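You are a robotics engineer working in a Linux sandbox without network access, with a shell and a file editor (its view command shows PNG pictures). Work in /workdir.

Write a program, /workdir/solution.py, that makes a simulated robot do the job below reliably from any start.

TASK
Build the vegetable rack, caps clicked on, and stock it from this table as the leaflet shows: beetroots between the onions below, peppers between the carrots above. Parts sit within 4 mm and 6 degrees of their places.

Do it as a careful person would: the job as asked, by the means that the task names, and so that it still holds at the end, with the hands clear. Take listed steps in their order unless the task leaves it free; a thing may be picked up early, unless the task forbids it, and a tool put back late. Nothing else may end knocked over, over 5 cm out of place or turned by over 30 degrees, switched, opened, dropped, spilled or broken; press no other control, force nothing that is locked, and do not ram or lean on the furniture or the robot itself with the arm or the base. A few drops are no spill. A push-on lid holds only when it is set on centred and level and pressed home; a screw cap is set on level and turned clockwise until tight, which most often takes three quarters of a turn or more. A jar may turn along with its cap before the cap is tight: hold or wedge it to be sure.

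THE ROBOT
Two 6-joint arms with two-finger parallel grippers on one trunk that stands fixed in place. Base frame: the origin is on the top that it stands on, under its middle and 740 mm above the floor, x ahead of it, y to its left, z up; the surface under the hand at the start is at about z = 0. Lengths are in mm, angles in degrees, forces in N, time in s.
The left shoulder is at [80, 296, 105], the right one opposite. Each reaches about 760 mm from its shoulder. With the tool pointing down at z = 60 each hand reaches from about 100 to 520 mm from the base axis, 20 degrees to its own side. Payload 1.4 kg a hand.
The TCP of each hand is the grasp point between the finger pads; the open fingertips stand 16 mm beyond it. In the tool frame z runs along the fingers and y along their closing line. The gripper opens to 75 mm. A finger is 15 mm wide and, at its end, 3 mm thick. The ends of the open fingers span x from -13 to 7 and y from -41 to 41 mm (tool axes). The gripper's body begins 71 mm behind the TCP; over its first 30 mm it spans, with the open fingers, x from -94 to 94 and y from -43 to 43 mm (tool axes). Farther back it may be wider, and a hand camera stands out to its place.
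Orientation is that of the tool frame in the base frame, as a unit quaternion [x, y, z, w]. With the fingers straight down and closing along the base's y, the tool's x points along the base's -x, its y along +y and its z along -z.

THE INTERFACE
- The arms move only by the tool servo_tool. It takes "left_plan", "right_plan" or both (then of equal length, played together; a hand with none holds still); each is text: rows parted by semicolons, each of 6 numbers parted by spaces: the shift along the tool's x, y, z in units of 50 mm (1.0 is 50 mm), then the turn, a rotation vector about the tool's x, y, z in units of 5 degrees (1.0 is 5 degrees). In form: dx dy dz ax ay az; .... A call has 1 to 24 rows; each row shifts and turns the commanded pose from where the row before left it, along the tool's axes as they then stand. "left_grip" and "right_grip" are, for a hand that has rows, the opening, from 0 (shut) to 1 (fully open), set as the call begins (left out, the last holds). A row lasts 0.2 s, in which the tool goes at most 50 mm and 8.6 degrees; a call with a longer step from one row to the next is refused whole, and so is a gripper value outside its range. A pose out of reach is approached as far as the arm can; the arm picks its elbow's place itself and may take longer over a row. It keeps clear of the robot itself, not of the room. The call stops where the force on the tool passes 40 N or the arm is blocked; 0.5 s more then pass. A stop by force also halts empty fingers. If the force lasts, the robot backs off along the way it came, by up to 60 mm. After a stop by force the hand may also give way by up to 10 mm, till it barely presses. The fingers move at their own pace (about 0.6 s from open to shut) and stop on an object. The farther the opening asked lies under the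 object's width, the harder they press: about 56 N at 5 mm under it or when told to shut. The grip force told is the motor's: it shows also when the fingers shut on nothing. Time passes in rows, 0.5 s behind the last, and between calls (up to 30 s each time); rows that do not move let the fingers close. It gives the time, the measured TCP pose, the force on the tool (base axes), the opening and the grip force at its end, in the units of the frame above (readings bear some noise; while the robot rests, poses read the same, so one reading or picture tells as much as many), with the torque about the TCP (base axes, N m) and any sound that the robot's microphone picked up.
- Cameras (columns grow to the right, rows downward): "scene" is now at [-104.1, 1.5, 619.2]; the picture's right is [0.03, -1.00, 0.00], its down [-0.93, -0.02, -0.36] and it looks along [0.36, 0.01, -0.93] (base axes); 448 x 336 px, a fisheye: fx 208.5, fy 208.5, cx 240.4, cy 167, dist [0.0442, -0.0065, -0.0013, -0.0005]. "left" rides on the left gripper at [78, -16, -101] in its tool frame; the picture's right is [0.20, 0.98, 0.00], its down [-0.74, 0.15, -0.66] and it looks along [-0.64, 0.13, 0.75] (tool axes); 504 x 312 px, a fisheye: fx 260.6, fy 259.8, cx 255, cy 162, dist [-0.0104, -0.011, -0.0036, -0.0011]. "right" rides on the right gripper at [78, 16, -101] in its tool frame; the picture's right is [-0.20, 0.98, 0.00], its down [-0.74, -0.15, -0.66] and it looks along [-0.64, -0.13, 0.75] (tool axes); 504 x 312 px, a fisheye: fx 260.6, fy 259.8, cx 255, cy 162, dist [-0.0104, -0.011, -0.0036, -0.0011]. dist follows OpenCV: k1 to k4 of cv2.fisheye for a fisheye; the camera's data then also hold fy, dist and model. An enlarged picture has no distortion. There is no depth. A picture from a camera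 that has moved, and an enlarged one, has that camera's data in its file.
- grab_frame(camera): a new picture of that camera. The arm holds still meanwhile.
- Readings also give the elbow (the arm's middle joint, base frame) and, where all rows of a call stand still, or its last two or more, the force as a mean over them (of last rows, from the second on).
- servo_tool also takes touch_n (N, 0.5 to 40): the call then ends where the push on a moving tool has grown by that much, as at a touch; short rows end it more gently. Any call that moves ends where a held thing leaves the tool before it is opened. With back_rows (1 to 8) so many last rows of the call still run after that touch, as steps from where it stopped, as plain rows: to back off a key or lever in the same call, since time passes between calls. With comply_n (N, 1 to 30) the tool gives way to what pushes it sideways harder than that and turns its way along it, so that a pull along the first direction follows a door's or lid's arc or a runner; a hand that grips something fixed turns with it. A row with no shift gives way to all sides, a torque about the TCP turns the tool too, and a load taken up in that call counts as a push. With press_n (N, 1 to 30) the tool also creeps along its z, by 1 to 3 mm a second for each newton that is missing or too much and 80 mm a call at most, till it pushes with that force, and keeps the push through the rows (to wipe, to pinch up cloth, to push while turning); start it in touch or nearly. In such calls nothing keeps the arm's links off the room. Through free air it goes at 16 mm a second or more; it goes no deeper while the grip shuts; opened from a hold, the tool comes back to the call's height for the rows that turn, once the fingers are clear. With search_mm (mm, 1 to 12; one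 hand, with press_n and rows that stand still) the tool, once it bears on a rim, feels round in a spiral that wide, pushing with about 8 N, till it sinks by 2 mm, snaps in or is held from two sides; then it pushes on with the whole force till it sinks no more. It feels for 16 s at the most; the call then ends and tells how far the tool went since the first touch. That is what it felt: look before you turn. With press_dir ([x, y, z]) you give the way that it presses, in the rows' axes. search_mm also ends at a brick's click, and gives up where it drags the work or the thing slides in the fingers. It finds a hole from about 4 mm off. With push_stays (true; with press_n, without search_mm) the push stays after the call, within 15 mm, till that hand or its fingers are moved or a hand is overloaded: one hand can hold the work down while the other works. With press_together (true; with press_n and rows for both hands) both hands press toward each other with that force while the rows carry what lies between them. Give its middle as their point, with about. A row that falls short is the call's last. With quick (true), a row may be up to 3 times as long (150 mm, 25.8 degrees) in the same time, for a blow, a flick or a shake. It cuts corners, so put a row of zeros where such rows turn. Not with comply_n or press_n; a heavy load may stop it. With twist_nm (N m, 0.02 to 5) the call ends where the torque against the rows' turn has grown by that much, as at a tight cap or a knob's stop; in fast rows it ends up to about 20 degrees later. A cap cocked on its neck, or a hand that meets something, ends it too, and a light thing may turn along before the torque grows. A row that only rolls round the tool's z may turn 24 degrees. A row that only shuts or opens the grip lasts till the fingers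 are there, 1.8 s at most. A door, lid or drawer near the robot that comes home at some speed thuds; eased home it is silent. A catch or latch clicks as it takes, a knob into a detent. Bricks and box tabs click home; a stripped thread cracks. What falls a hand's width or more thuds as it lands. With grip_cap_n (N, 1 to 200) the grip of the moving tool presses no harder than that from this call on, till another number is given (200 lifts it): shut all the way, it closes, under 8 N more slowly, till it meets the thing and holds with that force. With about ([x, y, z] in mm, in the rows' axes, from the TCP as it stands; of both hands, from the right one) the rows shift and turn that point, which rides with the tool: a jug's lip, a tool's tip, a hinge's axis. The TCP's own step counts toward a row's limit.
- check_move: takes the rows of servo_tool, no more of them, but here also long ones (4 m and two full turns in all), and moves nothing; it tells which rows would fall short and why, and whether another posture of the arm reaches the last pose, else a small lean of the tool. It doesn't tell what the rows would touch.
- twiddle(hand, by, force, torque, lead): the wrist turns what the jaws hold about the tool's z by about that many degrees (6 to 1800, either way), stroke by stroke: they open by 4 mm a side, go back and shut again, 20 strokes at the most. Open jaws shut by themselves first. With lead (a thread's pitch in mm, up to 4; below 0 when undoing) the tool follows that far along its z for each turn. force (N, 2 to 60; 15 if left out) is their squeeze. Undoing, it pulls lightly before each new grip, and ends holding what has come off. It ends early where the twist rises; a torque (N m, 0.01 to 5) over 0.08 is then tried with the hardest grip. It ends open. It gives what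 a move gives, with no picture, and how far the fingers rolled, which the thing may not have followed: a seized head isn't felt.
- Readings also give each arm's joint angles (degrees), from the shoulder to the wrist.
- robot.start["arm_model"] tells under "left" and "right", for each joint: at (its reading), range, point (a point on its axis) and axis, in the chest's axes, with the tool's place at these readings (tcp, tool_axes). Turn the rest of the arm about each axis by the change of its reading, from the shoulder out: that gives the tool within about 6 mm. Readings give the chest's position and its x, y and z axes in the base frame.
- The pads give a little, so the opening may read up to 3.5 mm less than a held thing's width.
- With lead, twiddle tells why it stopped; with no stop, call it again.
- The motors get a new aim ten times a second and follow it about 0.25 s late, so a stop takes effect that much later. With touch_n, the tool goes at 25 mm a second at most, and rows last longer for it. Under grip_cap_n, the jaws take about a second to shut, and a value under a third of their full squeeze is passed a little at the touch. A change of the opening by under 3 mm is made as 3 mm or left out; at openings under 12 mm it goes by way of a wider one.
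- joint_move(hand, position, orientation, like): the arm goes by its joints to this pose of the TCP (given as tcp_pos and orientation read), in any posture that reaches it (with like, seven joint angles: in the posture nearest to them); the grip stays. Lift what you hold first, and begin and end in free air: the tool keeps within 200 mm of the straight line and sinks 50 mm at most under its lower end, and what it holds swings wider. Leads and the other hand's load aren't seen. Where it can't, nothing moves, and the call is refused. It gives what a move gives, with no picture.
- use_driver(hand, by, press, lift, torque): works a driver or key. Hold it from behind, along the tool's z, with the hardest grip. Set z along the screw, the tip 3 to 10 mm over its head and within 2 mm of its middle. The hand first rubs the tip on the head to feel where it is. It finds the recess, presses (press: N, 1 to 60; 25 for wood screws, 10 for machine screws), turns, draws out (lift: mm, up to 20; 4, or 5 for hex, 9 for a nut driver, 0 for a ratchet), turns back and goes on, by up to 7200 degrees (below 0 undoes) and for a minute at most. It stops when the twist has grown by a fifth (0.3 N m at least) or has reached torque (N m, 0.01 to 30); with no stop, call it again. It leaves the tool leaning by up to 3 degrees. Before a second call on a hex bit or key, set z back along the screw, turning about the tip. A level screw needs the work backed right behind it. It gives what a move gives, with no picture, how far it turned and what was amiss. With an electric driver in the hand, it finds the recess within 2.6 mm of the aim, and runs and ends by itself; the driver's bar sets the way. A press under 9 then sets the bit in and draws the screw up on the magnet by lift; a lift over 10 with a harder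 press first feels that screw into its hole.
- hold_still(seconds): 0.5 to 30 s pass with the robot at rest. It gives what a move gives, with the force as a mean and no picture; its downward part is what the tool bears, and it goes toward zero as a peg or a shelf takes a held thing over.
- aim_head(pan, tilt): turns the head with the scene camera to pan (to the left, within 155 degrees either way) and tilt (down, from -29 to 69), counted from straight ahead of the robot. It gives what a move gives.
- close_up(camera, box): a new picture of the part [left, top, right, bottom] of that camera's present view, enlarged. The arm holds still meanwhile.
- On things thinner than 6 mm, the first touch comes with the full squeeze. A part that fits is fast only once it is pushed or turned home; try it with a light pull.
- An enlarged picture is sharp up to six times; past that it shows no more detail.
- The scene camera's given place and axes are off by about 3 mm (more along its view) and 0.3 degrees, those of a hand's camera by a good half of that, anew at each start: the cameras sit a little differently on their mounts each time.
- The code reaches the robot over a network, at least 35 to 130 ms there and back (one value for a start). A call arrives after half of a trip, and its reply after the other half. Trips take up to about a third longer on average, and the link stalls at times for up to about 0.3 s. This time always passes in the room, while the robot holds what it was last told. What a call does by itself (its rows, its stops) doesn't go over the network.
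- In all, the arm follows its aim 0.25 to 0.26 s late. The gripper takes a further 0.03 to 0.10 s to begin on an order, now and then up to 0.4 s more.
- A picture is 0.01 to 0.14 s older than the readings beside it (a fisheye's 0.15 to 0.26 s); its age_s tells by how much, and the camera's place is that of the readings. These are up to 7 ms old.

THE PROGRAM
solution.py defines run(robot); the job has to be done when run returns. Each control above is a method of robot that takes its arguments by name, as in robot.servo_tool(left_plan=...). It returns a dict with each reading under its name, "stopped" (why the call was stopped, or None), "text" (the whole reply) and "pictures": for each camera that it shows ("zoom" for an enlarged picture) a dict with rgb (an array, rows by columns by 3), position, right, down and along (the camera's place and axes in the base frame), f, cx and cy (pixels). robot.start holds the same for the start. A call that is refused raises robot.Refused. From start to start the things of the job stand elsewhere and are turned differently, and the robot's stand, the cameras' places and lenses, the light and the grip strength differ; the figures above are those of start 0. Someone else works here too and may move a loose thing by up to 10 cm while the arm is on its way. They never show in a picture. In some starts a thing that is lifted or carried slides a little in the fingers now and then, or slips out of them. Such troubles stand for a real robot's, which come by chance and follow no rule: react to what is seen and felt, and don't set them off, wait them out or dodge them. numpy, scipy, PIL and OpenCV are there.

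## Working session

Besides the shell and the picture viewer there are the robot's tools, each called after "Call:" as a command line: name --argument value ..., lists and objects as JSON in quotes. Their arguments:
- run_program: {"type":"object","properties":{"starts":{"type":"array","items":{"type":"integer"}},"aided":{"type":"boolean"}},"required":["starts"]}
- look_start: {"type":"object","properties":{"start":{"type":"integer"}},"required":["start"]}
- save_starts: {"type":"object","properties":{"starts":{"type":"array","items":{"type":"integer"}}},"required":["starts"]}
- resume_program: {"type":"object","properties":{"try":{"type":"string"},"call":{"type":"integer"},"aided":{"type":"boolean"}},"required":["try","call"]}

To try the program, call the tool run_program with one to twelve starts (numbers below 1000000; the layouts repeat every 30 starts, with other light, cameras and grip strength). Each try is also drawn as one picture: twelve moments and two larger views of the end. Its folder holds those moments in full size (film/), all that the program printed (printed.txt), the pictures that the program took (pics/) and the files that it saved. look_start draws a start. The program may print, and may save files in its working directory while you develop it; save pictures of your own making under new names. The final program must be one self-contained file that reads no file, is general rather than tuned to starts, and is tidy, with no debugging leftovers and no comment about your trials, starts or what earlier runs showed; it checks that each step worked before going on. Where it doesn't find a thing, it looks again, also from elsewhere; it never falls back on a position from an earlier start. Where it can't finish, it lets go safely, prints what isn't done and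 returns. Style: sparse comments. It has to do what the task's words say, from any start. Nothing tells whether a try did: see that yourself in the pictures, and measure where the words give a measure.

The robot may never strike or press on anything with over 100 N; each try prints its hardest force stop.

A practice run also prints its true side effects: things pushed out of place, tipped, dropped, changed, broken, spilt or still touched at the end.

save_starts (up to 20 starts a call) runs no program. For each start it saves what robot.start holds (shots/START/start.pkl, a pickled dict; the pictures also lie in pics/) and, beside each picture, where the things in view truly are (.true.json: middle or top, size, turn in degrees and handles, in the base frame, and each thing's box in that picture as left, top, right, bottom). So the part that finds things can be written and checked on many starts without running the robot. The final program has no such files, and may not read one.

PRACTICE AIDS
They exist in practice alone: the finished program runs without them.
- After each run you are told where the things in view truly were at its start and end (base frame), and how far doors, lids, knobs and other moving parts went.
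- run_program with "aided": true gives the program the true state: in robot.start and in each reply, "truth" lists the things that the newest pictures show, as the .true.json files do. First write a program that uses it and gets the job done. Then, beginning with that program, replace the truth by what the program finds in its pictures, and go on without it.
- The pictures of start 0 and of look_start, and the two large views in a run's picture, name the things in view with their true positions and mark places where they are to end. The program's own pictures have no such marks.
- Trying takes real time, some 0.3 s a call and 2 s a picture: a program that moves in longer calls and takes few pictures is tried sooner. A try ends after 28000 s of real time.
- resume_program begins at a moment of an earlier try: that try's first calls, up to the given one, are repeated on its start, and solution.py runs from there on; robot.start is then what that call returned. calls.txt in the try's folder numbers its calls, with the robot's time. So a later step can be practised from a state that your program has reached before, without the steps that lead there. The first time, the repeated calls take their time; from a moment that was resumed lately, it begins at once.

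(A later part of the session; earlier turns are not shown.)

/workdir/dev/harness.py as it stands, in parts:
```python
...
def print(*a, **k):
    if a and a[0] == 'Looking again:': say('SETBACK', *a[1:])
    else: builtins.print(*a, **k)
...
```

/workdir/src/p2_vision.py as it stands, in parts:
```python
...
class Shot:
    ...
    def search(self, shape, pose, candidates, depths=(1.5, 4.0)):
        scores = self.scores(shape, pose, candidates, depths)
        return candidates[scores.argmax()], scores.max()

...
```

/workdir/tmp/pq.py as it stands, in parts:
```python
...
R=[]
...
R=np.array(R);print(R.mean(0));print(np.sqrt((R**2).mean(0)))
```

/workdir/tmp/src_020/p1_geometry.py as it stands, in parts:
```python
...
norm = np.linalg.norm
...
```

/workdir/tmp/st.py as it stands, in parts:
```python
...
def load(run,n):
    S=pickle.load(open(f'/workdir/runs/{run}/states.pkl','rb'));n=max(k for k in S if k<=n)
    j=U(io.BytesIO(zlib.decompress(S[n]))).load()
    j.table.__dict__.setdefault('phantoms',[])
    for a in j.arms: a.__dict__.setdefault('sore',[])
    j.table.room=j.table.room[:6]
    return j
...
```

Call:
run_program --starts '[212,213,214,215,216,217,218,219,220,221,222,223]'

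```text
start 212: the program ran to its end; ended at 1548 s after 1052 calls; force stops 0; side effects: none; picture: runs/034_start212/film.png
truly, at the start (base frame, mm): green basket middle [251.0, -343.0, 31.0], turned -87.0 degrees; yellow basket middle [319.0, -85.0, 31.0], turned 177.0 degrees; rack post middle [244.0, 76.0, 101.0], turned -94.0 degrees; rack post middle [304.0, 72.0, 101.0], turned -94.0 degrees; rack post middle [364.0, 68.0, 101.0], turned -94.0 degrees; rack post middle [424.0, 64.0, 101.0], turned -94.0 degrees; red onion middle [142.0, -610.0, 29.0], turned -81.0 degrees; red onion middle [255.0, -666.0, 29.0], turned 79.0 degrees; red onion middle [262.0, -750.0, 29.0], turned 119.0 degrees; red onion middle [345.0, -660.0, 29.0], turned -161.0 degrees; beetroot middle [153.0, -687.0, 27.0], turned -42.0 degrees; beetroot middle [340.0, -575.0, 27.0], turned 158.0 degrees; green pepper middle [164.0, -772.0, 42.0], turned -2.0 degrees; green pepper middle [241.0, -590.0, 42.0], turned 38.0 degrees; carrot middle [410.0, -352.0, 14.0], turned -98.0 degrees; carrot middle [487.0, -347.0, 14.0], turned 83.0 degrees
truly, at the end (base frame, mm): green basket middle [251.0, -343.0, 31.0], turned -87.0 degrees; yellow basket middle [251.0, -343.0, 157.0], turned 93.0 degrees; rack post middle [209.0, -472.0, 107.0], turned 116.0 degrees; rack post middle [194.0, -220.0, 107.0], turned -117.0 degrees; rack post middle [309.0, -466.0, 107.0], turned -169.0 degrees; rack post middle [294.0, -214.0, 107.0], turned -117.0 degrees; red onion middle [223.0, -418.0, 29.0], turned -57.0 degrees; red onion middle [280.0, -266.0, 29.0], turned 135.0 degrees; red onion middle [213.0, -272.0, 29.0], turned -108.0 degrees; red onion middle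 [288.0, -414.0, 29.0], turned -85.0 degrees; beetroot middle [217.0, -344.0, 27.0], turned -6.0 degrees; beetroot middle [286.0, -341.0, 27.0], turned -146.0 degrees; green pepper middle [254.0, -386.0, 168.0], turned 54.0 degrees; green pepper middle [250.0, -299.0, 168.0], turned 81.0 degrees; carrot middle [204.0, -348.0, 144.0], turned 92.0 degrees; carrot middle [303.0, -342.0, 144.0], turned 93.0 degrees

start 213: the program ran to its end; ended at 1674 s after 1241 calls; force stops 0; side effects: none; picture: runs/034_start213/film.png
truly, at the start (base frame, mm): green basket middle [271.0, -47.0, 31.0], turned -80.0 degrees; yellow basket middle [385.0, 237.0, 31.0], turned 0.0 degrees; rack post middle [263.0, 374.0, 101.0], turned -92.0 degrees; rack post middle [323.0, 373.0, 101.0], turned -92.0 degrees; rack post middle [383.0, 371.0, 101.0], turned -92.0 degrees; rack post middle [443.0, 369.0, 101.0], turned -92.0 degrees; red onion middle [206.0, -329.0, 29.0], turned -85.0 degrees; red onion middle [316.0, -392.0, 29.0], turned 75.0 degrees; red onion middle [317.0, -477.0, 29.0], turned 115.0 degrees; red onion middle [405.0, -392.0, 29.0], turned -165.0 degrees; beetroot middle [213.0, -406.0, 27.0], turned -46.0 degrees; beetroot middle [406.0, -307.0, 27.0], turned 154.0 degrees; green pepper middle [219.0, -492.0, 42.0], turned -6.0 degrees; green pepper middle [307.0, -316.0, 42.0], turned 34.0 degrees; carrot middle [410.0, -48.0, 14.0], turned -91.0 degrees; carrot middle [475.0, -53.0, 14.0], turned 90.0 degrees
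truly, at the end (base frame, mm): green basket middle [271.0, -47.0, 31.0], turned -80.0 degrees; yellow basket middle [271.0, -47.0, 157.0], turned -80.0 degrees; rack post middle [343.0, -162.0, 107.0], turned 160.0 degrees; rack post middle [245.0, -180.0, 107.0], turned 160.0 degrees; rack post middle [298.0, 86.0, 107.0], turned -140.0 degrees; rack post middle [199.0, 68.0, 107.0], turned -152.0 degrees; red onion middle [223.0, 18.0, 29.0], turned 178.0 degrees; red onion middle [249.0, -126.0, 29.0], turned 125.0 degrees; red onion middle [292.0, 28.0, 29.0], turned -92.0 degrees; beetroot middle [237.0, -55.0, 27.0], turned -146.0 degrees; green pepper middle [262.0, -6.0, 168.0], turned 129.0 degrees; green pepper middle [280.0, -91.0, 168.0], turned 75.0 degrees; carrot middle [222.0, -57.0, 144.0], turned 99.0 degrees; carrot middle [321.0, -37.0, 144.0], turned 101.0 degrees; post cap middle [343.0, -162.0, 199.0], turned 170.0 degrees; post cap middle [245.0, -180.0, 200.0], turned -160.0 degrees

start 214: the program ran to its end; ended at 1524 s after 1078 calls; force stops 0; side effects: none; picture: runs/034_start214/film.png
truly, at the start (base frame, mm): green basket middle [272.0, -332.0, 31.0], turned -98.0 degrees; yellow basket middle [264.0, -78.0, 31.0], turned 0.0 degrees; rack post middle [168.0, 53.0, 101.0], turned -91.0 degrees; rack post middle [228.0, 52.0, 101.0], turned -91.0 degrees; rack post middle [288.0, 51.0, 101.0], turned -91.0 degrees; rack post middle [348.0, 51.0, 101.0], turned -91.0 degrees; red onion middle [149.0, -576.0, 29.0], turned -86.0 degrees; red onion middle [256.0, -642.0, 29.0], turned 74.0 degrees; red onion middle [255.0, -727.0, 29.0], turned 114.0 degrees; red onion middle [346.0, -645.0,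 29.0], turned -166.0 degrees; beetroot middle [153.0, -653.0, 27.0], turned -47.0 degrees; beetroot middle [349.0, -559.0, 27.0], turned 153.0 degrees; green pepper middle [156.0, -740.0, 42.0], turned -7.0 degrees; green pepper middle [249.0, -566.0, 42.0], turned 33.0 degrees; carrot middle [413.0, -367.0, 14.0], turned -95.0 degrees; carrot middle [480.0, -352.0, 14.0], turned 89.0 degrees
truly, at the end (base frame, mm): green basket middle [272.0, -332.0, 31.0], turned -98.0 degrees; yellow basket middle [272.0, -332.0, 157.0], turned -98.0 degrees; rack post middle [205.0, -450.0, 107.0], turned 172.0 degrees; rack post middle [340.0, -214.0, 107.0], turned -137.0 degrees; rack post middle [241.0, -200.0, 107.0], turned -105.0 degrees; red onion middle [230.0, -399.0, 29.0], turned 25.0 degrees; red onion middle [248.0, -254.0, 29.0], turned 156.0 degrees; red onion middle [316.0, -266.0, 29.0], turned -103.0 degrees; beetroot middle [238.0, -327.0, 27.0], turned -85.0 degrees; green pepper middle [269.0, -377.0, 168.0], turned 55.0 degrees; green pepper middle [280.0, -289.0, 168.0], turned 77.0 degrees; carrot middle [324.0, -340.0, 144.0], turned 82.0 degrees; carrot middle [224.0, -327.0, 144.0], turned 82.0 degrees; post cap middle [304.0, -465.0, 200.0], turned -38.0 degrees; post cap middle [340.0, -214.0, 200.0], turned -33.0 degrees; post cap middle [241.0, -200.0, 200.0], turned -52.0 degrees
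Looking again: the holder is not to be seen

start 215: the program ran to its end; ended at 1454 s after 987 calls; force stops 0; side effects: none; picture: runs/034_start215/film.png
truly, at the start (base frame, mm): green basket middle [237.0, 38.0, 31.0], turned -83.0 degrees; yellow basket middle [414.0, 312.0, 31.0], turned -10.0 degrees; rack post middle [224.0, 478.0, 101.0], turned -90.0 degrees; rack post middle [284.0, 478.0, 101.0], turned -90.0 degrees; rack post middle [344.0, 478.0, 101.0], turned -90.0 degrees; rack post middle [404.0, 477.0, 101.0], turned -90.0 degrees; red onion middle [220.0, -228.0, 29.0], turned -84.0 degrees; red onion middle [330.0, -291.0, 29.0], turned 76.0 degrees; red onion middle [332.0, -375.0, 29.0], turned 116.0 degrees; red onion middle [420.0, -290.0, 29.0], turned -164.0 degrees; beetroot middle [228.0, -306.0, 27.0], turned -45.0 degrees; beetroot middle [420.0, -205.0, 27.0], turned 155.0 degrees; green pepper middle [234.0, -392.0, 42.0], turned -5.0 degrees; green pepper middle [320.0, -215.0, 42.0], turned 35.0 degrees; carrot middle [389.0, 37.0, 14.0], turned -101.0 degrees; carrot middle [465.0, 39.0, 14.0], turned 84.0 degrees
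truly, at the end (base frame, mm): green basket middle [256.0, 105.0, 31.0], turned -84.0 degrees; yellow basket middle [256.0, 105.0, 157.0], turned -84.0 degrees; rack post middle [192.0, 225.0, 107.0], turned -144.0 degrees; rack post middle [220.0, -27.0, 107.0], turned 161.0 degrees; rack post middle [292.0, 236.0, 107.0], turned -141.0 degrees; rack post middle [319.0, -16.0, 107.0], turned -174.0 degrees; red onion middle [229.0, 28.0, 29.0], turned -92.0 degrees; red onion middle [214.0, 173.0, 29.0], turned 132.0 degrees; beetroot middle [220.0, 102.0, 27.0], turned 101.0 degrees; green pepper middle [260.0, 62.0, 168.0], turned 131.0 degrees; green pepper middle [252.0, 146.0, 168.0], turned 57.0 degrees; carrot middle [307.0, 109.0, 144.0], turned 96.0 degrees; carrot middle [205.0, 100.0, 144.0], turned 96.0 degrees; post cap middle [320.0, -15.0, 200.0], turned -54.0 degrees; post cap middle [292.0, 236.0, 199.0], turned -32.0 degrees; post cap middle [220.0, -27.0, 199.0], turned -30.0 degrees
Looking again: the green basket is not where it was
Looking again: the arm fell short

start 216: the program ran to its end; ended at 1354 s after 891 calls; force stops 0; side effects: none; picture: runs/034_start216/film.png
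truly, at the start (base frame, mm): green basket middle [259.0, 55.0, 31.0], turned -94.0 degrees; yellow basket middle [283.0, 299.0, 31.0], turned -2.0 degrees; rack post middle [268.0, 447.0, 101.0], turned -87.0 degrees; rack post middle [328.0, 450.0, 101.0], turned -87.0 degrees; rack post middle [388.0, 453.0, 101.0], turned -87.0 degrees; rack post middle [448.0, 456.0, 101.0], turned -87.0 degrees; red onion middle [219.0, -194.0, 29.0], turned -84.0 degrees; red onion middle [330.0, -256.0, 29.0], turned 76.0 degrees; red onion middle [333.0, -341.0, 29.0], turned 116.0 degrees; red onion middle [419.0, -254.0, 29.0], turned -164.0 degrees; beetroot middle [227.0, -272.0, 27.0], turned -45.0 degrees; beetroot middle [419.0, -169.0, 27.0], turned 155.0 degrees; green pepper middle [234.0, -358.0, 42.0], turned -5.0 degrees; green pepper middle [319.0, -180.0, 42.0], turned 35.0 degrees; carrot middle [398.0, 51.0, 14.0], turned -93.0 degrees; carrot middle [479.0, 52.0, 14.0], turned 85.0 degrees
truly, at the end (base frame, mm): green basket middle [259.0, 55.0, 31.0], turned -94.0 degrees; yellow basket middle [260.0, 55.0, 157.0], turned 86.0 degrees; rack post middle [301.0, -75.0, 107.0], turned -180.0 degrees; rack post middle [318.0, 178.0, 107.0], turned -147.0 degrees; rack post middle [201.0, -68.0, 107.0], turned -177.0 degrees; rack post middle [219.0, 185.0, 107.0], turned -145.0 degrees; red onion middle [219.0, -16.0, 29.0], turned -148.0 degrees; red onion middle [230.0, 130.0, 29.0], turned -117.0 degrees; beetroot middle [225.0, 58.0, 27.0], turned -129.0 degrees; green pepper middle [263.0, 99.0, 168.0], turned 141.0 degrees; green pepper middle [255.0, 10.0, 168.0], turned 54.0 degrees; carrot middle [310.0, 51.0, 144.0], turned 87.0 degrees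; carrot middle [210.0, 58.0, 145.0], turned 86.0 degrees; post cap middle [301.0, -75.0, 200.0], turned 154.0 degrees; post cap middle [219.0, 185.0, 200.0], turned 83.0 degrees; post cap middle [318.0, 178.0, 200.0], turned 0.0 degrees

start 217: the program ran to its end; ended at 1535 s after 1002 calls; force stops 0; side effects: none; picture: runs/034_start217/film.png
truly, at the start (base frame, mm): green basket middle [166.0, -10.0, 31.0], turned -86.0 degrees; yellow basket middle [352.0, 259.0, 31.0], turned 170.0 degrees; rack post middle [274.0, 427.0, 101.0], turned -94.0 degrees; rack post middle [334.0, 423.0, 101.0], turned -94.0 degrees; rack post middle [394.0, 419.0, 101.0], turned -94.0 degrees; rack post middle [453.0, 414.0, 101.0], turned -94.0 degrees; red onion middle [231.0, -248.0, 29.0], turned -94.0 degrees; red onion middle [329.0, -330.0, 29.0], turned 66.0 degrees; red onion middle [316.0, -413.0, 29.0], turned 106.0 degrees; red onion middle [417.0, -344.0, 29.0], turned -174.0 degrees; beetroot middle [225.0, -326.0, 27.0], turned -55.0 degrees; beetroot middle [432.0, -260.0, 27.0], turned 145.0 degrees; green pepper middle [216.0, -412.0, 42.0], turned -15.0 degrees; green pepper middle [332.0, -253.0, 42.0], turned 25.0 degrees; carrot middle [346.0, 0.0, 14.0], turned -108.0 degrees; carrot middle [471.0, -8.0, 14.0], turned 78.0 degrees
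truly, at the end (base frame, mm): green basket middle [166.0, -10.0, 31.0], turned -86.0 degrees; yellow basket middle [166.0, -10.0, 157.0], turned 94.0 degrees; rack post middle [224.0, -133.0, 107.0], turned 176.0 degrees; rack post middle [124.0, -140.0, 107.0], turned -176.0 degrees; rack post middle [108.0, 113.0, 107.0], turned 179.0 degrees; red onion middle [138.0, -86.0, 29.0], turned 28.0 degrees; red onion middle [125.0, 61.0, 29.0], turned 160.0 degrees; beetroot middle [133.0, -13.0, 27.0], turned -169.0 degrees; green pepper middle [163.0, 33.0, 168.0], turned 148.0 degrees; green pepper middle [168.0, -56.0, 168.0], turned 67.0 degrees; carrot middle [116.0, -14.0, 144.0], turned 94.0 degrees; carrot middle [218.0, -7.0, 145.0], turned 94.0 degrees; post cap middle [208.0, 119.0, 200.0], turned 90.0 degrees; post cap middle [124.0, -140.0, 200.0], turned -131.0 degrees; post cap middle [108.0, 113.0, 199.0], turned -4.0 degrees; post cap middle [224.0, -133.0, 199.0], turned 80.0 degrees

start 218: the program ran to its end; ended at 1502 s after 979 calls; force stops 0; side effects: none; picture: runs/034_start218/film.png
truly, at the start (base frame, mm): green basket middle [270.0, -269.0, 31.0], turned -82.0 degrees; yellow basket middle [216.0, -4.0, 31.0], turned -174.0 degrees; rack post middle [230.0, 162.0, 101.0], turned -86.0 degrees; rack post middle [289.0, 166.0, 101.0], turned -86.0 degrees; rack post middle [349.0, 171.0, 101.0], turned -86.0 degrees; rack post middle [409.0, 175.0, 101.0], turned -86.0 degrees; red onion middle [218.0, -525.0, 29.0], turned -83.0 degrees; red onion middle [330.0, -585.0, 29.0], turned 77.0 degrees; red onion middle [334.0, -670.0, 29.0], turned 117.0 degrees; red onion middle [419.0, -582.0, 29.0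], turned -163.0 degrees; beetroot middle [227.0, -603.0, 27.0], turned -44.0 degrees; beetroot middle [417.0, -497.0, 27.0], turned 156.0 degrees; green pepper middle [236.0, -689.0, 42.0], turned -4.0 degrees; green pepper middle [318.0, -509.0, 42.0], turned 36.0 degrees; carrot middle [408.0, -263.0, 14.0], turned -90.0 degrees; carrot middle [479.0, -250.0, 14.0], turned 87.0 degrees
truly, at the end (base frame, mm): green basket middle [270.0, -269.0, 31.0], turned -82.0 degrees; yellow basket middle [270.0, -269.0, 157.0], turned 98.0 degrees; rack post middle [238.0, -401.0, 107.0], turned -172.0 degrees; rack post middle [337.0, -387.0, 107.0], turned -167.0 degrees; rack post middle [301.0, -136.0, 107.0], turned -119.0 degrees; rack post middle [202.0, -151.0, 107.0], turned -137.0 degrees; red onion middle [247.0, -344.0, 29.0], turned 34.0 degrees; red onion middle [294.0, -191.0, 29.0], turned 116.0 degrees; red onion middle [226.0, -202.0, 29.0], turned -55.0 degrees; beetroot middle [234.0, -274.0, 27.0], turned 103.0 degrees; green pepper middle [267.0, -225.0, 168.0], turned 91.0 degrees; green pepper middle [277.0, -313.0, 168.0], turned 53.0 degrees; carrot middle [320.0, -262.0, 144.0], turned 99.0 degrees; carrot middle [222.0, -277.0, 144.0], turned 98.0 degrees; post cap middle [337.0, -387.0, 199.0], turned 18.0 degrees; post cap middle [202.0, -151.0, 200.0], turned -122.0 degrees

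start 219: the program ran to its end; ended at 1427 s after 1001 calls; force stops 0; side effects: none; picture: runs/034_start219/film.png
truly, at the start (base frame, mm): green basket middle [233.0, -21.0, 31.0], turned -83.0 degrees; yellow basket middle [412.0, 242.0, 31.0], turned -1.0 degrees; rack post middle [220.0, 411.0, 101.0], turned -86.0 degrees; rack post middle [280.0, 415.0, 101.0], turned -86.0 degrees; rack post middle [340.0, 419.0, 101.0], turned -86.0 degrees; rack post middle [400.0, 423.0, 101.0], turned -86.0 degrees; red onion middle [229.0, -257.0, 29.0], turned -95.0 degrees; red onion middle [325.0, -339.0, 29.0], turned 65.0 degrees; red onion middle [311.0, -423.0, 29.0], turned 105.0 degrees; red onion middle [413.0, -355.0, 29.0], turned -175.0 degrees; beetroot middle [221.0, -335.0, 27.0], turned -56.0 degrees; beetroot middle [429.0, -271.0, 27.0], turned 144.0 degrees; green pepper middle [211.0, -421.0, 42.0], turned -16.0 degrees; green pepper middle [330.0, -262.0, 42.0], turned 24.0 degrees; carrot middle [386.0, 9.0, 14.0], turned -98.0 degrees; carrot middle [464.0, 16.0, 14.0], turned 103.0 degrees
truly, at the end (base frame, mm): green basket middle [233.0, -21.0, 31.0], turned -83.0 degrees; yellow basket middle [234.0, -21.0, 157.0], turned -83.0 degrees; rack post middle [299.0, -140.0, 107.0], turned -179.0 degrees; rack post middle [199.0, -152.0, 107.0], turned -168.0 degrees; rack post middle [169.0, 99.0, 107.0], turned -143.0 degrees; rack post middle [268.0, 111.0, 107.0], turned -148.0 degrees; red onion middle [208.0, -97.0, 29.0], turned 31.0 degrees; red onion middle [190.0, 49.0, 29.0], turned 162.0 degrees; red onion middle [257.0, 55.0, 29.0], turned -98.0 degrees; beetroot middle [199.0, -24.0, 27.0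], turned -79.0 degrees; green pepper middle [230.0, 24.0, 168.0], turned 147.0 degrees; green pepper middle [238.0, -65.0, 168.0], turned 61.0 degrees; carrot middle [185.0, -27.0, 144.0], turned 96.0 degrees; carrot middle [283.0, -15.0, 144.0], turned 97.0 degrees; post cap middle [299.0, -140.0, 200.0], turned 29.0 degrees; post cap middle [268.0, 111.0, 199.0], turned -57.0 degrees

start 220: the program ran to its end; ended at 1533 s after 1038 calls; force stops 0; side effects: none; picture: runs/034_start220/film.png
truly, at the start (base frame, mm): green basket middle [273.0, -337.0, 31.0], turned -96.0 degrees; yellow basket middle [305.0, -88.0, 31.0], turned -2.0 degrees; rack post middle [268.0, 65.0, 101.0], turned -88.0 degrees; rack post middle [328.0, 67.0, 101.0], turned -88.0 degrees; rack post middle [388.0, 70.0, 101.0], turned -88.0 degrees; rack post middle [448.0, 72.0, 101.0], turned -88.0 degrees; red onion middle [196.0, -571.0, 29.0], turned -97.0 degrees; red onion middle [288.0, -657.0, 29.0], turned 63.0 degrees; red onion middle [271.0, -740.0, 29.0], turned 103.0 degrees; red onion middle [376.0, -677.0, 29.0], turned -177.0 degrees; beetroot middle [185.0, -648.0, 27.0], turned -58.0 degrees; beetroot middle [395.0, -594.0, 27.0], turned 142.0 degrees; green pepper middle [171.0, -733.0, 42.0], turned -18.0 degrees; green pepper middle [296.0, -580.0, 42.0], turned 22.0 degrees; carrot middle [406.0, -350.0, 14.0], turned -87.0 degrees; carrot middle [487.0, -354.0, 14.0], turned 93.0 degrees
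truly, at the end (base frame, mm): green basket middle [273.0, -337.0, 31.0], turned -96.0 degrees; yellow basket middle [274.0, -337.0, 157.0], turned -96.0 degrees; rack post middle [211.0, -458.0, 107.0], turned 137.0 degrees; rack post middle [311.0, -468.0, 107.0], turned -156.0 degrees; rack post middle [237.0, -207.0, 107.0], turned -104.0 degrees; rack post middle [336.0, -217.0, 107.0], turned -122.0 degrees; red onion middle [234.0, -408.0, 29.0], turned -64.0 degrees; red onion middle [246.0, -262.0, 29.0], turned -120.0 degrees; red onion middle [300.0, -416.0, 29.0], turned -108.0 degrees; beetroot middle [239.0, -334.0, 27.0], turned -170.0 degrees; green pepper middle [277.0, -295.0, 168.0], turned 60.0 degrees; green pepper middle [269.0, -381.0, 168.0], turned 40.0 degrees; carrot middle [225.0, -334.0, 145.0], turned 84.0 degrees; carrot middle [325.0, -343.0, 144.0], turned 85.0 degrees; post cap middle [311.0, -468.0, 200.0], turned -146.0 degrees; post cap middle [211.0, -458.0, 199.0], turned -42.0 degrees

start 221: the program ran to its end; ended at 1373 s after 882 calls; force stops 0; side effects: none; picture: runs/034_start221/film.png
truly, at the start (base frame, mm): green basket middle [232.0, 60.0, 31.0], turned -93.0 degrees; yellow basket middle [314.0, 300.0, 31.0], turned 1.0 degrees; rack post middle [289.0, 472.0, 101.0], turned -100.0 degrees; rack post middle [348.0, 462.0, 101.0], turned -100.0 degrees; rack post middle [407.0, 451.0, 101.0], turned -100.0 degrees; rack post middle [466.0, 441.0, 101.0], turned -100.0 degrees; red onion middle [220.0, -234.0, 29.0], turned -83.0 degrees; red onion middle [331.0, -296.0, 29.0], turned 77.0 degrees; red onion middle [334.0, -380.0, 29.0], turned 117.0 degrees; red onion middle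 [421.0, -294.0, 29.0], turned -163.0 degrees; beetroot middle [229.0, -312.0, 27.0], turned -45.0 degrees; beetroot middle [420.0, -208.0, 27.0], turned 155.0 degrees; green pepper middle [236.0, -398.0, 42.0], turned -5.0 degrees; green pepper middle [320.0, -219.0, 42.0], turned 35.0 degrees; carrot middle [361.0, 104.0, 14.0], turned -85.0 degrees; carrot middle [458.0, 63.0, 14.0], turned 88.0 degrees
truly, at the end (base frame, mm): green basket middle [232.0, 60.0, 31.0], turned -93.0 degrees; yellow basket middle [232.0, 61.0, 157.0], turned -93.0 degrees; rack post middle [188.0, 189.0, 107.0], turned -159.0 degrees; rack post middle [288.0, 184.0, 107.0], turned -153.0 degrees; rack post middle [176.0, -63.0, 107.0], turned 177.0 degrees; rack post middle [276.0, -68.0, 107.0], turned 177.0 degrees; red onion middle [202.0, 134.0, 29.0], turned 154.0 degrees; red onion middle [193.0, -12.0, 29.0], turned 113.0 degrees; beetroot middle [198.0, 62.0, 27.0], turned -148.0 degrees; green pepper middle [233.0, 106.0, 168.0], turned 143.0 degrees; green pepper middle [229.0, 15.0, 168.0], turned 53.0 degrees; carrot middle [282.0, 58.0, 144.0], turned 88.0 degrees; carrot middle [182.0, 63.0, 144.0], turned 87.0 degrees; post cap middle [188.0, 190.0, 199.0], turned -47.0 degrees; post cap middle [175.0, -63.0, 200.0], turned -159.0 degrees; post cap middle [275.0, -68.0, 199.0], turned -136.0 degrees
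Looking again: the fingers missed the cap

start 222: the program ran to its end; ended at 1370 s after 932 calls; force stops 0; side effects: none; picture: runs/034_start222/film.png
truly, at the start (base frame, mm): green basket middle [259.0, 45.0, 31.0], turned -103.0 degrees; yellow basket middle [284.0, 298.0, 31.0], turned 2.0 degrees; rack post middle [182.0, 471.0, 101.0], turned -96.0 degrees; rack post middle [241.0, 464.0, 101.0], turned -96.0 degrees; rack post middle [301.0, 458.0, 101.0], turned -96.0 degrees; rack post middle [361.0, 452.0, 101.0], turned -96.0 degrees; red onion middle [228.0, -200.0, 29.0], turned -94.0 degrees; red onion middle [326.0, -281.0, 29.0], turned 66.0 degrees; red onion middle [313.0, -365.0, 29.0], turned 106.0 degrees; red onion middle [414.0, -295.0, 29.0], turned -174.0 degrees; beetroot middle [222.0, -278.0, 27.0], turned -55.0 degrees; beetroot middle [429.0, -211.0, 27.0], turned 145.0 degrees; green pepper middle [213.0, -364.0, 42.0], turned -15.0 degrees; green pepper middle [329.0, -204.0, 42.0], turned 25.0 degrees; carrot middle [411.0, 47.0, 14.0], turned -92.0 degrees; carrot middle [496.0, 49.0, 14.0], turned 93.0 degrees
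truly, at the end (base frame, mm): green basket middle [259.0, 45.0, 31.0], turned -103.0 degrees; yellow basket middle [259.0, 45.0, 157.0], turned 77.0 degrees; rack post middle [280.0, -89.0, 107.0], turned 167.0 degrees; rack post middle [336.0, 157.0, 107.0], turned -169.0 degrees; rack post middle [238.0, 180.0, 107.0], turned -155.0 degrees; rack post middle [182.0, -67.0, 107.0], turned 167.0 degrees; red onion middle [243.0, 124.0, 29.0], turned 113.0 degrees; red onion middle [209.0, -19.0, 29.0], turned 103.0 degrees; beetroot middle [224.0, 54.0, 27.0], turned 81.0 degrees; green pepper middle [268.0, 87.0, 168.0], turned 119.0 degrees; green pepper middle [250.0, 3.0, 168.0], turned 53.0 degrees; carrot middle [208.0, 57.0, 144.0], turned 79.0 degrees; carrot middle [308.0, 35.0, 144.0], turned 78.0 degrees; post cap middle [336.0, 158.0, 200.0], turned -20.0 degrees; post cap middle [238.0, 180.0, 200.0], turned -17.0 degrees; post cap middle [182.0, -67.0, 200.0], turned -64.0 degrees

start 223: the program ran to its end; ended at 1385 s after 915 calls; force stops 0; side effects: none; picture: runs/034_start223/film.png
truly, at the start (base frame, mm): green basket middle [274.0, -273.0, 31.0], turned -89.0 degrees; yellow basket middle [246.0, 1.0, 31.0], turned 7.0 degrees; rack post middle [277.0, 152.0, 101.0], turned -86.0 degrees; rack post middle [337.0, 156.0, 101.0], turned -86.0 degrees; rack post middle [397.0, 160.0, 101.0], turned -86.0 degrees; rack post middle [457.0, 164.0, 101.0], turned -86.0 degrees; red onion middle [138.0, -510.0, 29.0], turned -88.0 degrees; red onion middle [244.0, -580.0, 29.0], turned 72.0 degrees; red onion middle [240.0, -665.0, 29.0], turned 112.0 degrees; red onion middle [333.0, -585.0, 29.0], turned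 -168.0 degrees; beetroot middle [140.0, -588.0, 27.0], turned -49.0 degrees; beetroot middle [339.0, -500.0, 27.0], turned 151.0 degrees; green pepper middle [141.0, -675.0, 42.0], turned -9.0 degrees; green pepper middle [239.0, -503.0, 42.0], turned 31.0 degrees; carrot middle [410.0, -255.0, 14.0], turned -94.0 degrees; carrot middle [484.0, -246.0, 14.0], turned 83.0 degrees
truly, at the end (base frame, mm): green basket middle [274.0, -272.0, 31.0], turned -89.0 degrees; yellow basket middle [275.0, -272.0, 157.0], turned -89.0 degrees; rack post middle [323.0, -145.0, 107.0], turned -119.0 degrees; rack post middle [226.0, -400.0, 107.0], turned -173.0 degrees; rack post middle [326.0, -398.0, 107.0], turned -156.0 degrees; rack post middle [223.0, -147.0, 107.0], turned -149.0 degrees; red onion middle [242.0, -346.0, 29.0], turned 34.0 degrees; red onion middle [308.0, -198.0, 29.0], turned 103.0 degrees; red onion middle [239.0, -200.0, 29.0], turned -56.0 degrees; beetroot middle [240.0, -273.0, 27.0], turned 142.0 degrees; beetroot middle [309.0, -271.0, 27.0], turned -158.0 degrees; green pepper middle [277.0, -317.0, 168.0], turned 72.0 degrees; green pepper middle [276.0, -229.0, 168.0], turned 91.0 degrees; carrot middle [325.0, -272.0, 144.0], turned 92.0 degrees; carrot middle [226.0, -274.0, 144.0], turned 90.0 degrees; post cap middle [226.0, -399.0, 200.0], turned 180.0 degrees
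```

```bash
cd /workdir && cat tmp/meas.py && head -c 900 tmp/r032.txt && ls runs/034_start212 && ls runs/034_start212/film && ls runs/034_start212/pics | tail -5 && for s in runs/034_*; do echo $s; cat $s/printed.txt; done
```

```text
import sys,numpy as np
# line: start gx gy gyaw yx yy yyaw | o x y | b x y | p x y | c x y yaw
for l in open(sys.argv[1]):
    head,*items=l.strip().split('|');s,gx,gy,ga,yx,yy,ya=map(float,head.split());out=[];worst=0
    for it in items:
        k,*v=it.split();v=list(map(float,v));cx,cy,a=(gx,gy,ga) if k in 'ob' else (yx,yy,ya)
        c,n=np.cos(np.radians(a)),np.sin(np.radians(a));dx,dy=v[0]-cx,v[1]-cy;u,w=abs(c*dx+n*dy),abs(-n*dx+c*dy)
        t={'o':(73,34),'b':(0,34),'p':(44,0),'c':(0,50)}[k];e=np.hypot(u-t[0],w-t[1]);worst=max(worst,e)
        out.append('%s%.1f'%(k,e)+('/%+.0f'%((v[2]-a+90)%180-90) if k=='c' else ''))
    print(int(s),'worst %.1f'%worst,' '.join(out))
200 259 39 -100 259 39 -100|o 237 117|o 212 -27|b 225 44|p 267 81|p 252 -6|c 208 46 81|c 310 30 80
201 275 -239 -88 275 -239 92|o 243 -314|o 306 -164|o 237 -169|b 310 -238|b 239 -240|p 277 -283|p 274 -195|c 227 -243 92|c 325 -238 93
202 229 -49 -101 229 -48 -101|o 182 -113|o 209 31|b 194 -42|p 220 -91|p 238 -5|c 177 -38 79|c 280 -58 78
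203 212 -4 -173 211 -4 7|o 143 -46|o 135 23|p 167 -10|p 256 0|c 215 -55 -173|c 208 45 -174
204 241 77 -95 241 77 -95|o 213 153|o 200 6|b 207 79|p 237 35|p 245 121|c 190 82 86|c 292 73 85
205 210 35 -177 210 35 3|o 135 65|o 138 -2|o 282 74|b 209 70|p 254 38|p 166 32|c 208 86 4|c 214 -14 3
206 249 -264 -89 249 -264 91|o 217 -337|o 281 -188|o 213 -193|b 282 -263|b 214 -264|p 249 -222|p 252 -308|c 300 -263 -88|c 200 -265 -88
207 259 -23 -84 260 -22 -84|o 218 47|o 232 -98|b 226 -27|p 256 21|p 262 -66|c 211 -28 95|c 311 -17 95
208 228 -61 -78 229 -60 -78|o 179 2calls.txt
film
film.png
pics
printed.txt
solution.py
00_0s.png
01_50s.png
02_100s.png
03_207s.png
04_325s.png
05_481s.png
06_635s.png
07_787s.png
08_968s.png
09_1215s.png
10_1387s.png
11_1548s.png
995_zoom.png
996_zoom.json
996_zoom.png
997_zoom.json
997_zoom.png
runs/034_start212
runs/034_start213
runs/034_start214
Looking again: the holder is not to be seen
runs/034_start215
Looking again: the green basket is not where it was
Looking again: the arm fell short
runs/034_start216
runs/034_start217
runs/034_start218
runs/034_start219
runs/034_start220
runs/034_start221
Looking again: the fingers missed the cap
runs/034_start222
runs/034_start223
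```

View /workdir/runs/034_start212/film.png

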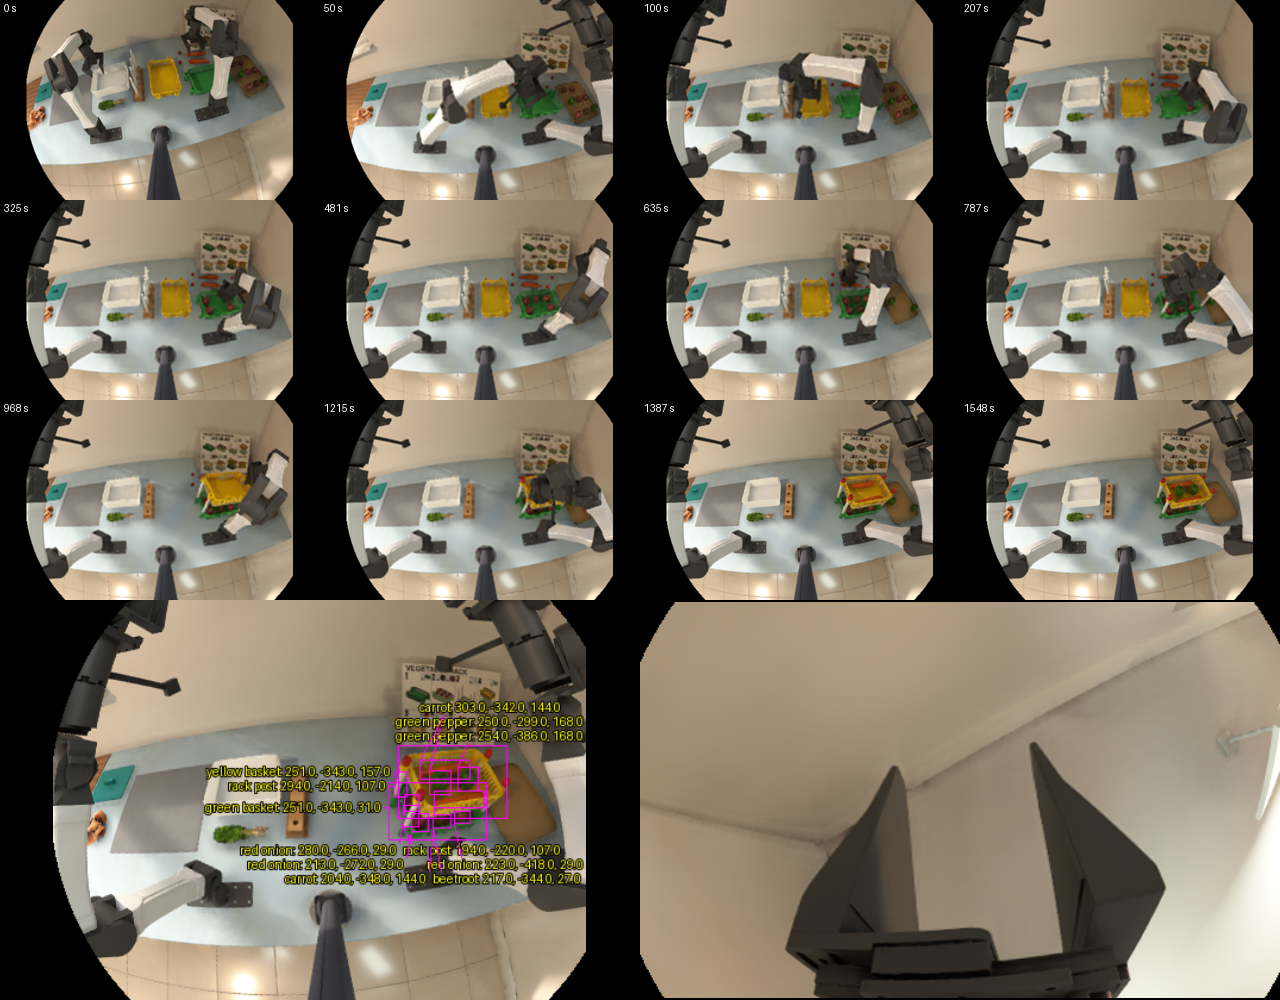

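```bash
cd /workdir && cat > tmp/r034.txt <<'E'
212 251 -343 -87 251 -343 93|o 223 -418|o 280 -266|o 213 -272|o 288 -414|b 217 -344|b 286 -341|p 254 -386|p 250 -299|c 204 -348 92|c 303 -342 93
213 271 -47 -80 271 -47 -80|o 223 18|o 249 -126|o 292 28|b 237 -55|p 262 -6|p 280 -91|c 222 -57 99|c 321 -37 101
214 272 -332 -98 272 -332 -98|o 230 -399|o 248 -254|o 316 -266|b 238 -327|p 269 -377|p 280 -289|c 324 -340 82|c 224 -327 82
215 256 105 -84 256 105 -84|o 229 28|o 214 173|b 220 102|p 260 62|p 252 146|c 307 109 96|c 205 100 96
216 259 55 -94 260 55 86|o 219 -16|o 230 130|b 225 58|p 263 99|p 255 10|c 310 51 87|c 210 58 86
217 166 -10 -86 166 -10 94|o 138 -86|o 125 61|b 133 -13|p 163 33|p 168 -56|c 116 -14 94|c 218 -7 94
218 270 -269 -82 270 -269 98|o 247 -344|o 294 -191|o 226 -202|b 234 -274|p 267 -225|p 277 -313|c 320 -262 99|c 222 -277 98
219 233 -21 -83 234 -21 -83|o 208 -97|o 190 49|o 257 55|b 199 -24|p 230 24|p 238 -65|c 185 -27 96|c 283 -15 97
220 273 -337 -96 274 -337 -96|o 234 -408|o 246 -262|o 300 -416|b 239 -334|p 277 -295|p 269 -381|c 225 -334 84|c 325 -343 85
221 232 60 -93 232 61 -93|o 202 134|o 193 -12|b 198 62|p 233 106|p 229 15|c 282 58 88|c 182 63 87
222 259 45 -103 259 45 77|o 243 124|o 209 -19|b 224 54|p 268 87|p 250 3|c 208 57 79|c 308 35 78
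223 274 -272 -89 275 -272 -89|o 242 -346|o 308 -198|o 239 -200|b 240 -273|b 309 -271|p 277 -317|p 276 -229|c 325 -272 92|c 226 -274 90
E
python3 tmp/meas.py tmp/r034.txt; cat tmp/endm.py; for s in runs/034_*; do echo $s clicks: $(grep -ci click $s/calls.txt); done; tail -5 runs/034_start212/calls.txt | cut -c1-300
```

```text
212 worst 3.8 o2.2 o2.6 o0.3 o0.8 b0.8 b1.1 p1.2 p1.3 c3.8/-1 c2.6/+0
213 worst 2.8 o2.1 o1.7 o2.8 b2.2 p2.7 p1.5 c1.3/-1 c1.5/+1
214 worst 3.4 o1.9 o1.1 o1.6 b0.4 p3.4 p2.0 c2.7/+0 c2.5/+0
215 worst 2.8 o1.2 o1.2 b2.3 p1.0 p2.8 c1.8/+0 c1.3/+0
216 worst 2.2 o1.1 o0.3 b0.6 p0.1 p2.2 c0.5/+1 c0.5/+0
217 worst 2.4 o1.2 o2.1 b1.1 p0.9 p2.4 c0.5/+0 c2.2/+0
218 worst 3.2 o2.1 o1.1 o0.6 b2.3 p3.2 p1.0 c0.5/+1 c1.8/+0
219 worst 1.9 o0.6 o1.7 o1.0 b1.2 p1.9 p1.4 c0.6/-1 c0.6/+0
220 worst 3.1 o3.1 o1.4 o3.0 b0.6 p2.4 p0.5 c2.3/+0 c1.5/+1
221 worst 2.2 o0.7 o1.5 b0.2 p1.7 p2.2 c0.4/+1 c0.6/+0
222 worst 2.4 o0.7 o0.7 b2.3 p1.3 p1.3 c2.4/+2 c1.3/+1
223 worst 2.0 o0.8 o1.3 o0.5 b0.4 b1.1 p1.6 p2.0 c0.9/+1 c1.5/-1
import re,glob,sys,numpy as np
num=lambda s:np.array([float(x) for x in re.findall(r'-?\d+\.?\d*',s)])
for f in sorted(glob.glob('runs/%s/log.txt'%sys.argv[1])):
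    L=open(f).read().split('\n');out={}
    blocks=[i for i,l in enumerate(L) if 'RECOVER' in l]
    for l in L:
        m=re.search(r'\]    (onion|beetroot|carrot|pepper) \((.*?)\) [\d.]+ placed (\[.*?\]) misfit [\d.]+ TRUE \(array\((\[.*?\])\)',l)
        if m and np.abs(num(m[4])).max()<15:
            p=num(m[2])[:3];k=next((k for k in out if k[0]==m[1] and np.linalg.norm(np.array(k[1])-p)<25),(m[1],tuple(p)))
            out[k]=np.linalg.norm(num(m[4]))
    print(f.split('/')[1],' '.join('%s%.1f'%(k[0][0],v) for k,v in out.items()),'mends',sum('MEND' in l for l in L))
runs/034_start212 clicks: 0
runs/034_start213 clicks: 0
runs/034_start214 clicks: 0
runs/034_start215 clicks: 0
runs/034_start216 clicks: 0
runs/034_start217 clicks: 0
runs/034_start218 clicks: 0
runs/034_start219 clicks: 0
runs/034_start220 clicks: 0
runs/034_start221 clicks: 0
runs/034_start222 clicks: 0
runs/034_start223 clicks: 0
1048 1545.8 s close_up
1049 1546.0 s close_up
1050 1546.2 s close_up
1051 1546.5 s close_up
1052 1547.5 s close_up
```

```bash
cd /workdir && cat > tmp/lastm.py <<'E'
import glob,sys,re,json
from PIL import Image,ImageDraw
run=sys.argv[1];tiles=[]
for d in sorted(glob.glob('runs/%s_*'%run)):
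    fs=sorted(glob.glob(d+'/pics/*.png'),key=lambda f:int(re.search(r'/(\d+)_[a-z]+\.png',f)[1]))
    print(d,[ (f.split('/')[-1],Image.open(f).size) for f in fs[-4:]])
    im=Image.open(sorted(glob.glob(d+'/film/*.png'))[-1]);print(im.size)
    im=Image.open(fs[-1]).convert('RGB');im.thumbnail((400,330));t=Image.new('RGB',(400,330));t.paste(im);ImageDraw.Draw(t).text((3,3),d[-3:],fill='cyan');tiles.append(t)
m=Image.new('RGB',(1600,330*((len(tiles)+3)//4)))
for i,t in enumerate(tiles):m.paste(t,(400*(i%4),330*(i//4)))
m.save('tmp/last_%s.png'%run)
E
python3 tmp/lastm.py 034
```

```text
runs/034_start212 [('1103_zoom.png', (448, 448)), ('1104_zoom.png', (448, 448)), ('1105_zoom.png', (448, 448)), ('1106_zoom.png', (448, 448))]
(640, 400)
runs/034_start213 [('1293_zoom.png', (448, 448)), ('1294_zoom.png', (448, 448)), ('1295_zoom.png', (448, 448)), ('1296_zoom.png', (448, 448))]
(640, 400)
runs/034_start214 [('1127_zoom.png', (448, 448)), ('1128_zoom.png', (448, 448)), ('1129_zoom.png', (448, 448)), ('1130_zoom.png', (448, 448))]
(640, 400)
runs/034_start215 [('1039_zoom.png', (448, 448)), ('1040_zoom.png', (448, 448)), ('1041_zoom.png', (448, 448)), ('1042_zoom.png', (448, 448))]
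(640, 400)
runs/034_start216 [('940_zoom.png', (448, 448)), ('941_zoom.png', (448, 448)), ('942_zoom.png', (448, 448)), ('943_zoom.png', (448, 448))]
(640, 400)
runs/034_start217 [('1054_zoom.png', (448, 448)), ('1055_zoom.png', (448, 448)), ('1056_zoom.png', (448, 448)), ('1057_zoom.png', (448, 448))]
(640, 400)
runs/034_start218 [('1030_zoom.png', (448, 448)), ('1031_zoom.png', (448, 448)), ('1032_zoom.png', (448, 448)), ('1033_zoom.png', (448, 448))]
(640, 400)
runs/034_start219 [('1052_zoom.png', (448, 448)), ('1053_zoom.png', (448, 448)), ('1054_zoom.png', (448, 448)), ('1055_zoom.png', (448, 448))]
(640, 400)
runs/034_start220 [('1088_zoom.png', (448, 448)), ('1089_zoom.png', (448, 448)), ('1090_zoom.png', (448, 448)), ('1091_zoom.png', (448, 448))]
(640, 400)
runs/034_start221 [('930_zoom.png', (448, 448)), ('931_zoom.png', (448, 448)), ('932_zoom.png', (448, 448)), ('933_zoom.png', (448, 448))]
(640, 400)
runs/034_start222 [('982_zoom.png', (448, 448)), ('983_zoom.png', (448, 448)), ('984_zoom.png', (448, 448)), ('985_zoom.png', (448, 448))]
(640, 400)
runs/034_start223 [('965_zoom.png', (448, 448)), ('966_zoom.png', (448, 448)), ('967_zoom.png', (448, 448)), ('968_zoom.png', (448, 448))]
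(640, 400)
```

View /workdir/tmp/last_034.png

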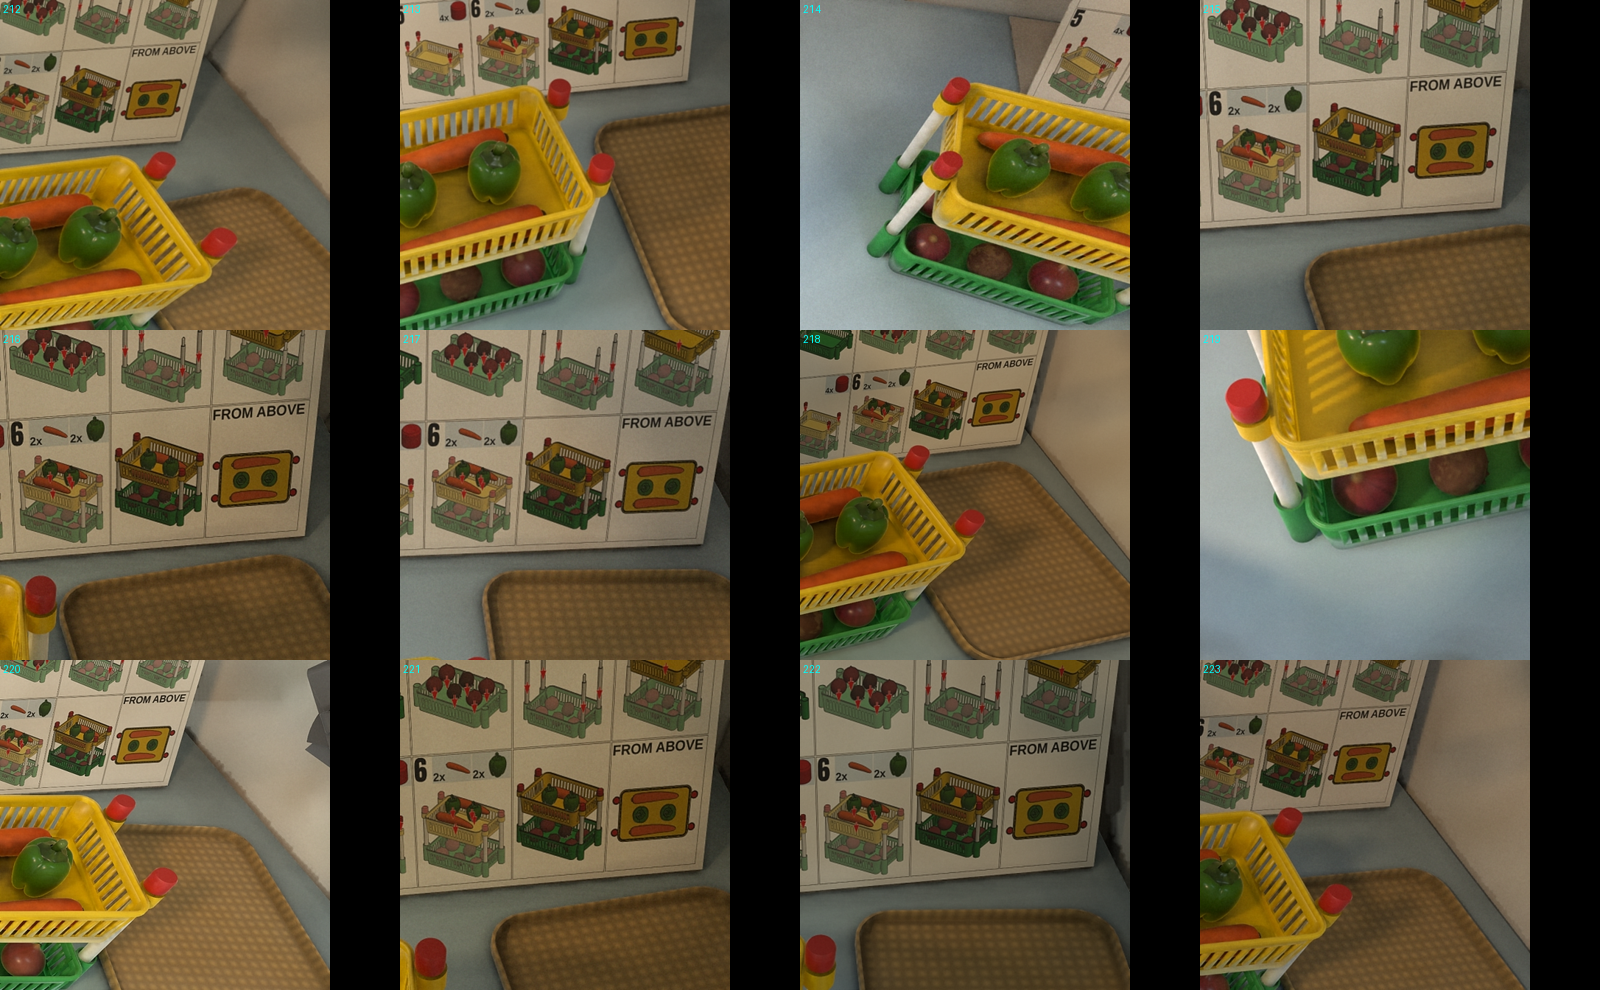

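```bash
cd /workdir && cat runs/034_start212/pics/1106_zoom.json; cat > tmp/lastm.py <<'E'
import glob,sys,re,json,numpy as np,cv2
from PIL import Image,ImageDraw
run=sys.argv[1];tiles=[]
C={int(l.split()[0]):list(map(float,l.split()[1:3])) for l in open('tmp/r%s.txt'%run)}
for d in sorted(glob.glob('runs/%s_*'%run)):
    s=int(re.search(r'start(\d+)',d)[1])
    if s not in C: continue
    fs=sorted(glob.glob(d+'/pics/*_zoom.png'),key=lambda f:int(re.search(r'/(\d+)_[a-z]+\.png',f)[1]))
    j=json.load(open(fs[-1][:-3]+'json'));p=np.array(j['position'])
    c=np.array(C[s]+[130.]);z=c-p;dist=np.linalg.norm(z);z/=dist;x=np.cross(z,[0,0,1.]);x/=np.linalg.norm(x);y=np.cross(z,x)
    W,H=500,400;f=dist*1.25;u,v=np.meshgrid(np.arange(W)-W/2,np.arange(H)-H/2);R=u[...,None]*x/f+v[...,None]*y/f+z
    out=np.zeros((H,W,3),np.uint8);done=np.zeros((H,W),bool)
    for g in fs[::-1][:14]:
        j=json.load(open(g[:-3]+'json'))
        if np.linalg.norm(np.array(j['position'])-p)>1: break
        im=np.array(Image.open(g).convert('RGB'));w=R@j['along'];F=j.get('f',j.get('fx'))
        a=(R@j['right']/w*F+j['cx']).astype('f4');b=(R@j['down']/w*F+j['cy']).astype('f4')
        ok=(w>0)&(a>0)&(b>0)&(a<im.shape[1]-1)&(b<im.shape[0]-1)&~done
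        out[ok]=cv2.remap(im,a,b,1)[ok];done|=ok
    t=Image.fromarray(out);ImageDraw.Draw(t).text((3,3),str(s),fill='cyan');tiles.append(t)
m=Image.new('RGB',(2000,400*((len(tiles)+3)//4)))
for i,t in enumerate(tiles):m.paste(t,(500*(i%4),400*(i//4)))
m.save('tmp/last_%s.png'%run)
E
python3 tmp/lastm.py 034
```

```text
{"position": [-89.3, -7.4, 633.3], "right": [-0.1046, -0.9945, 0.0], "down": [-0.8247, 0.0868, -0.5588], "along": [0.5558, -0.0585, -0.8293], "f": 815.5, "cx": -338.6, "cy": 392.8, "age_s": 0.246}
```

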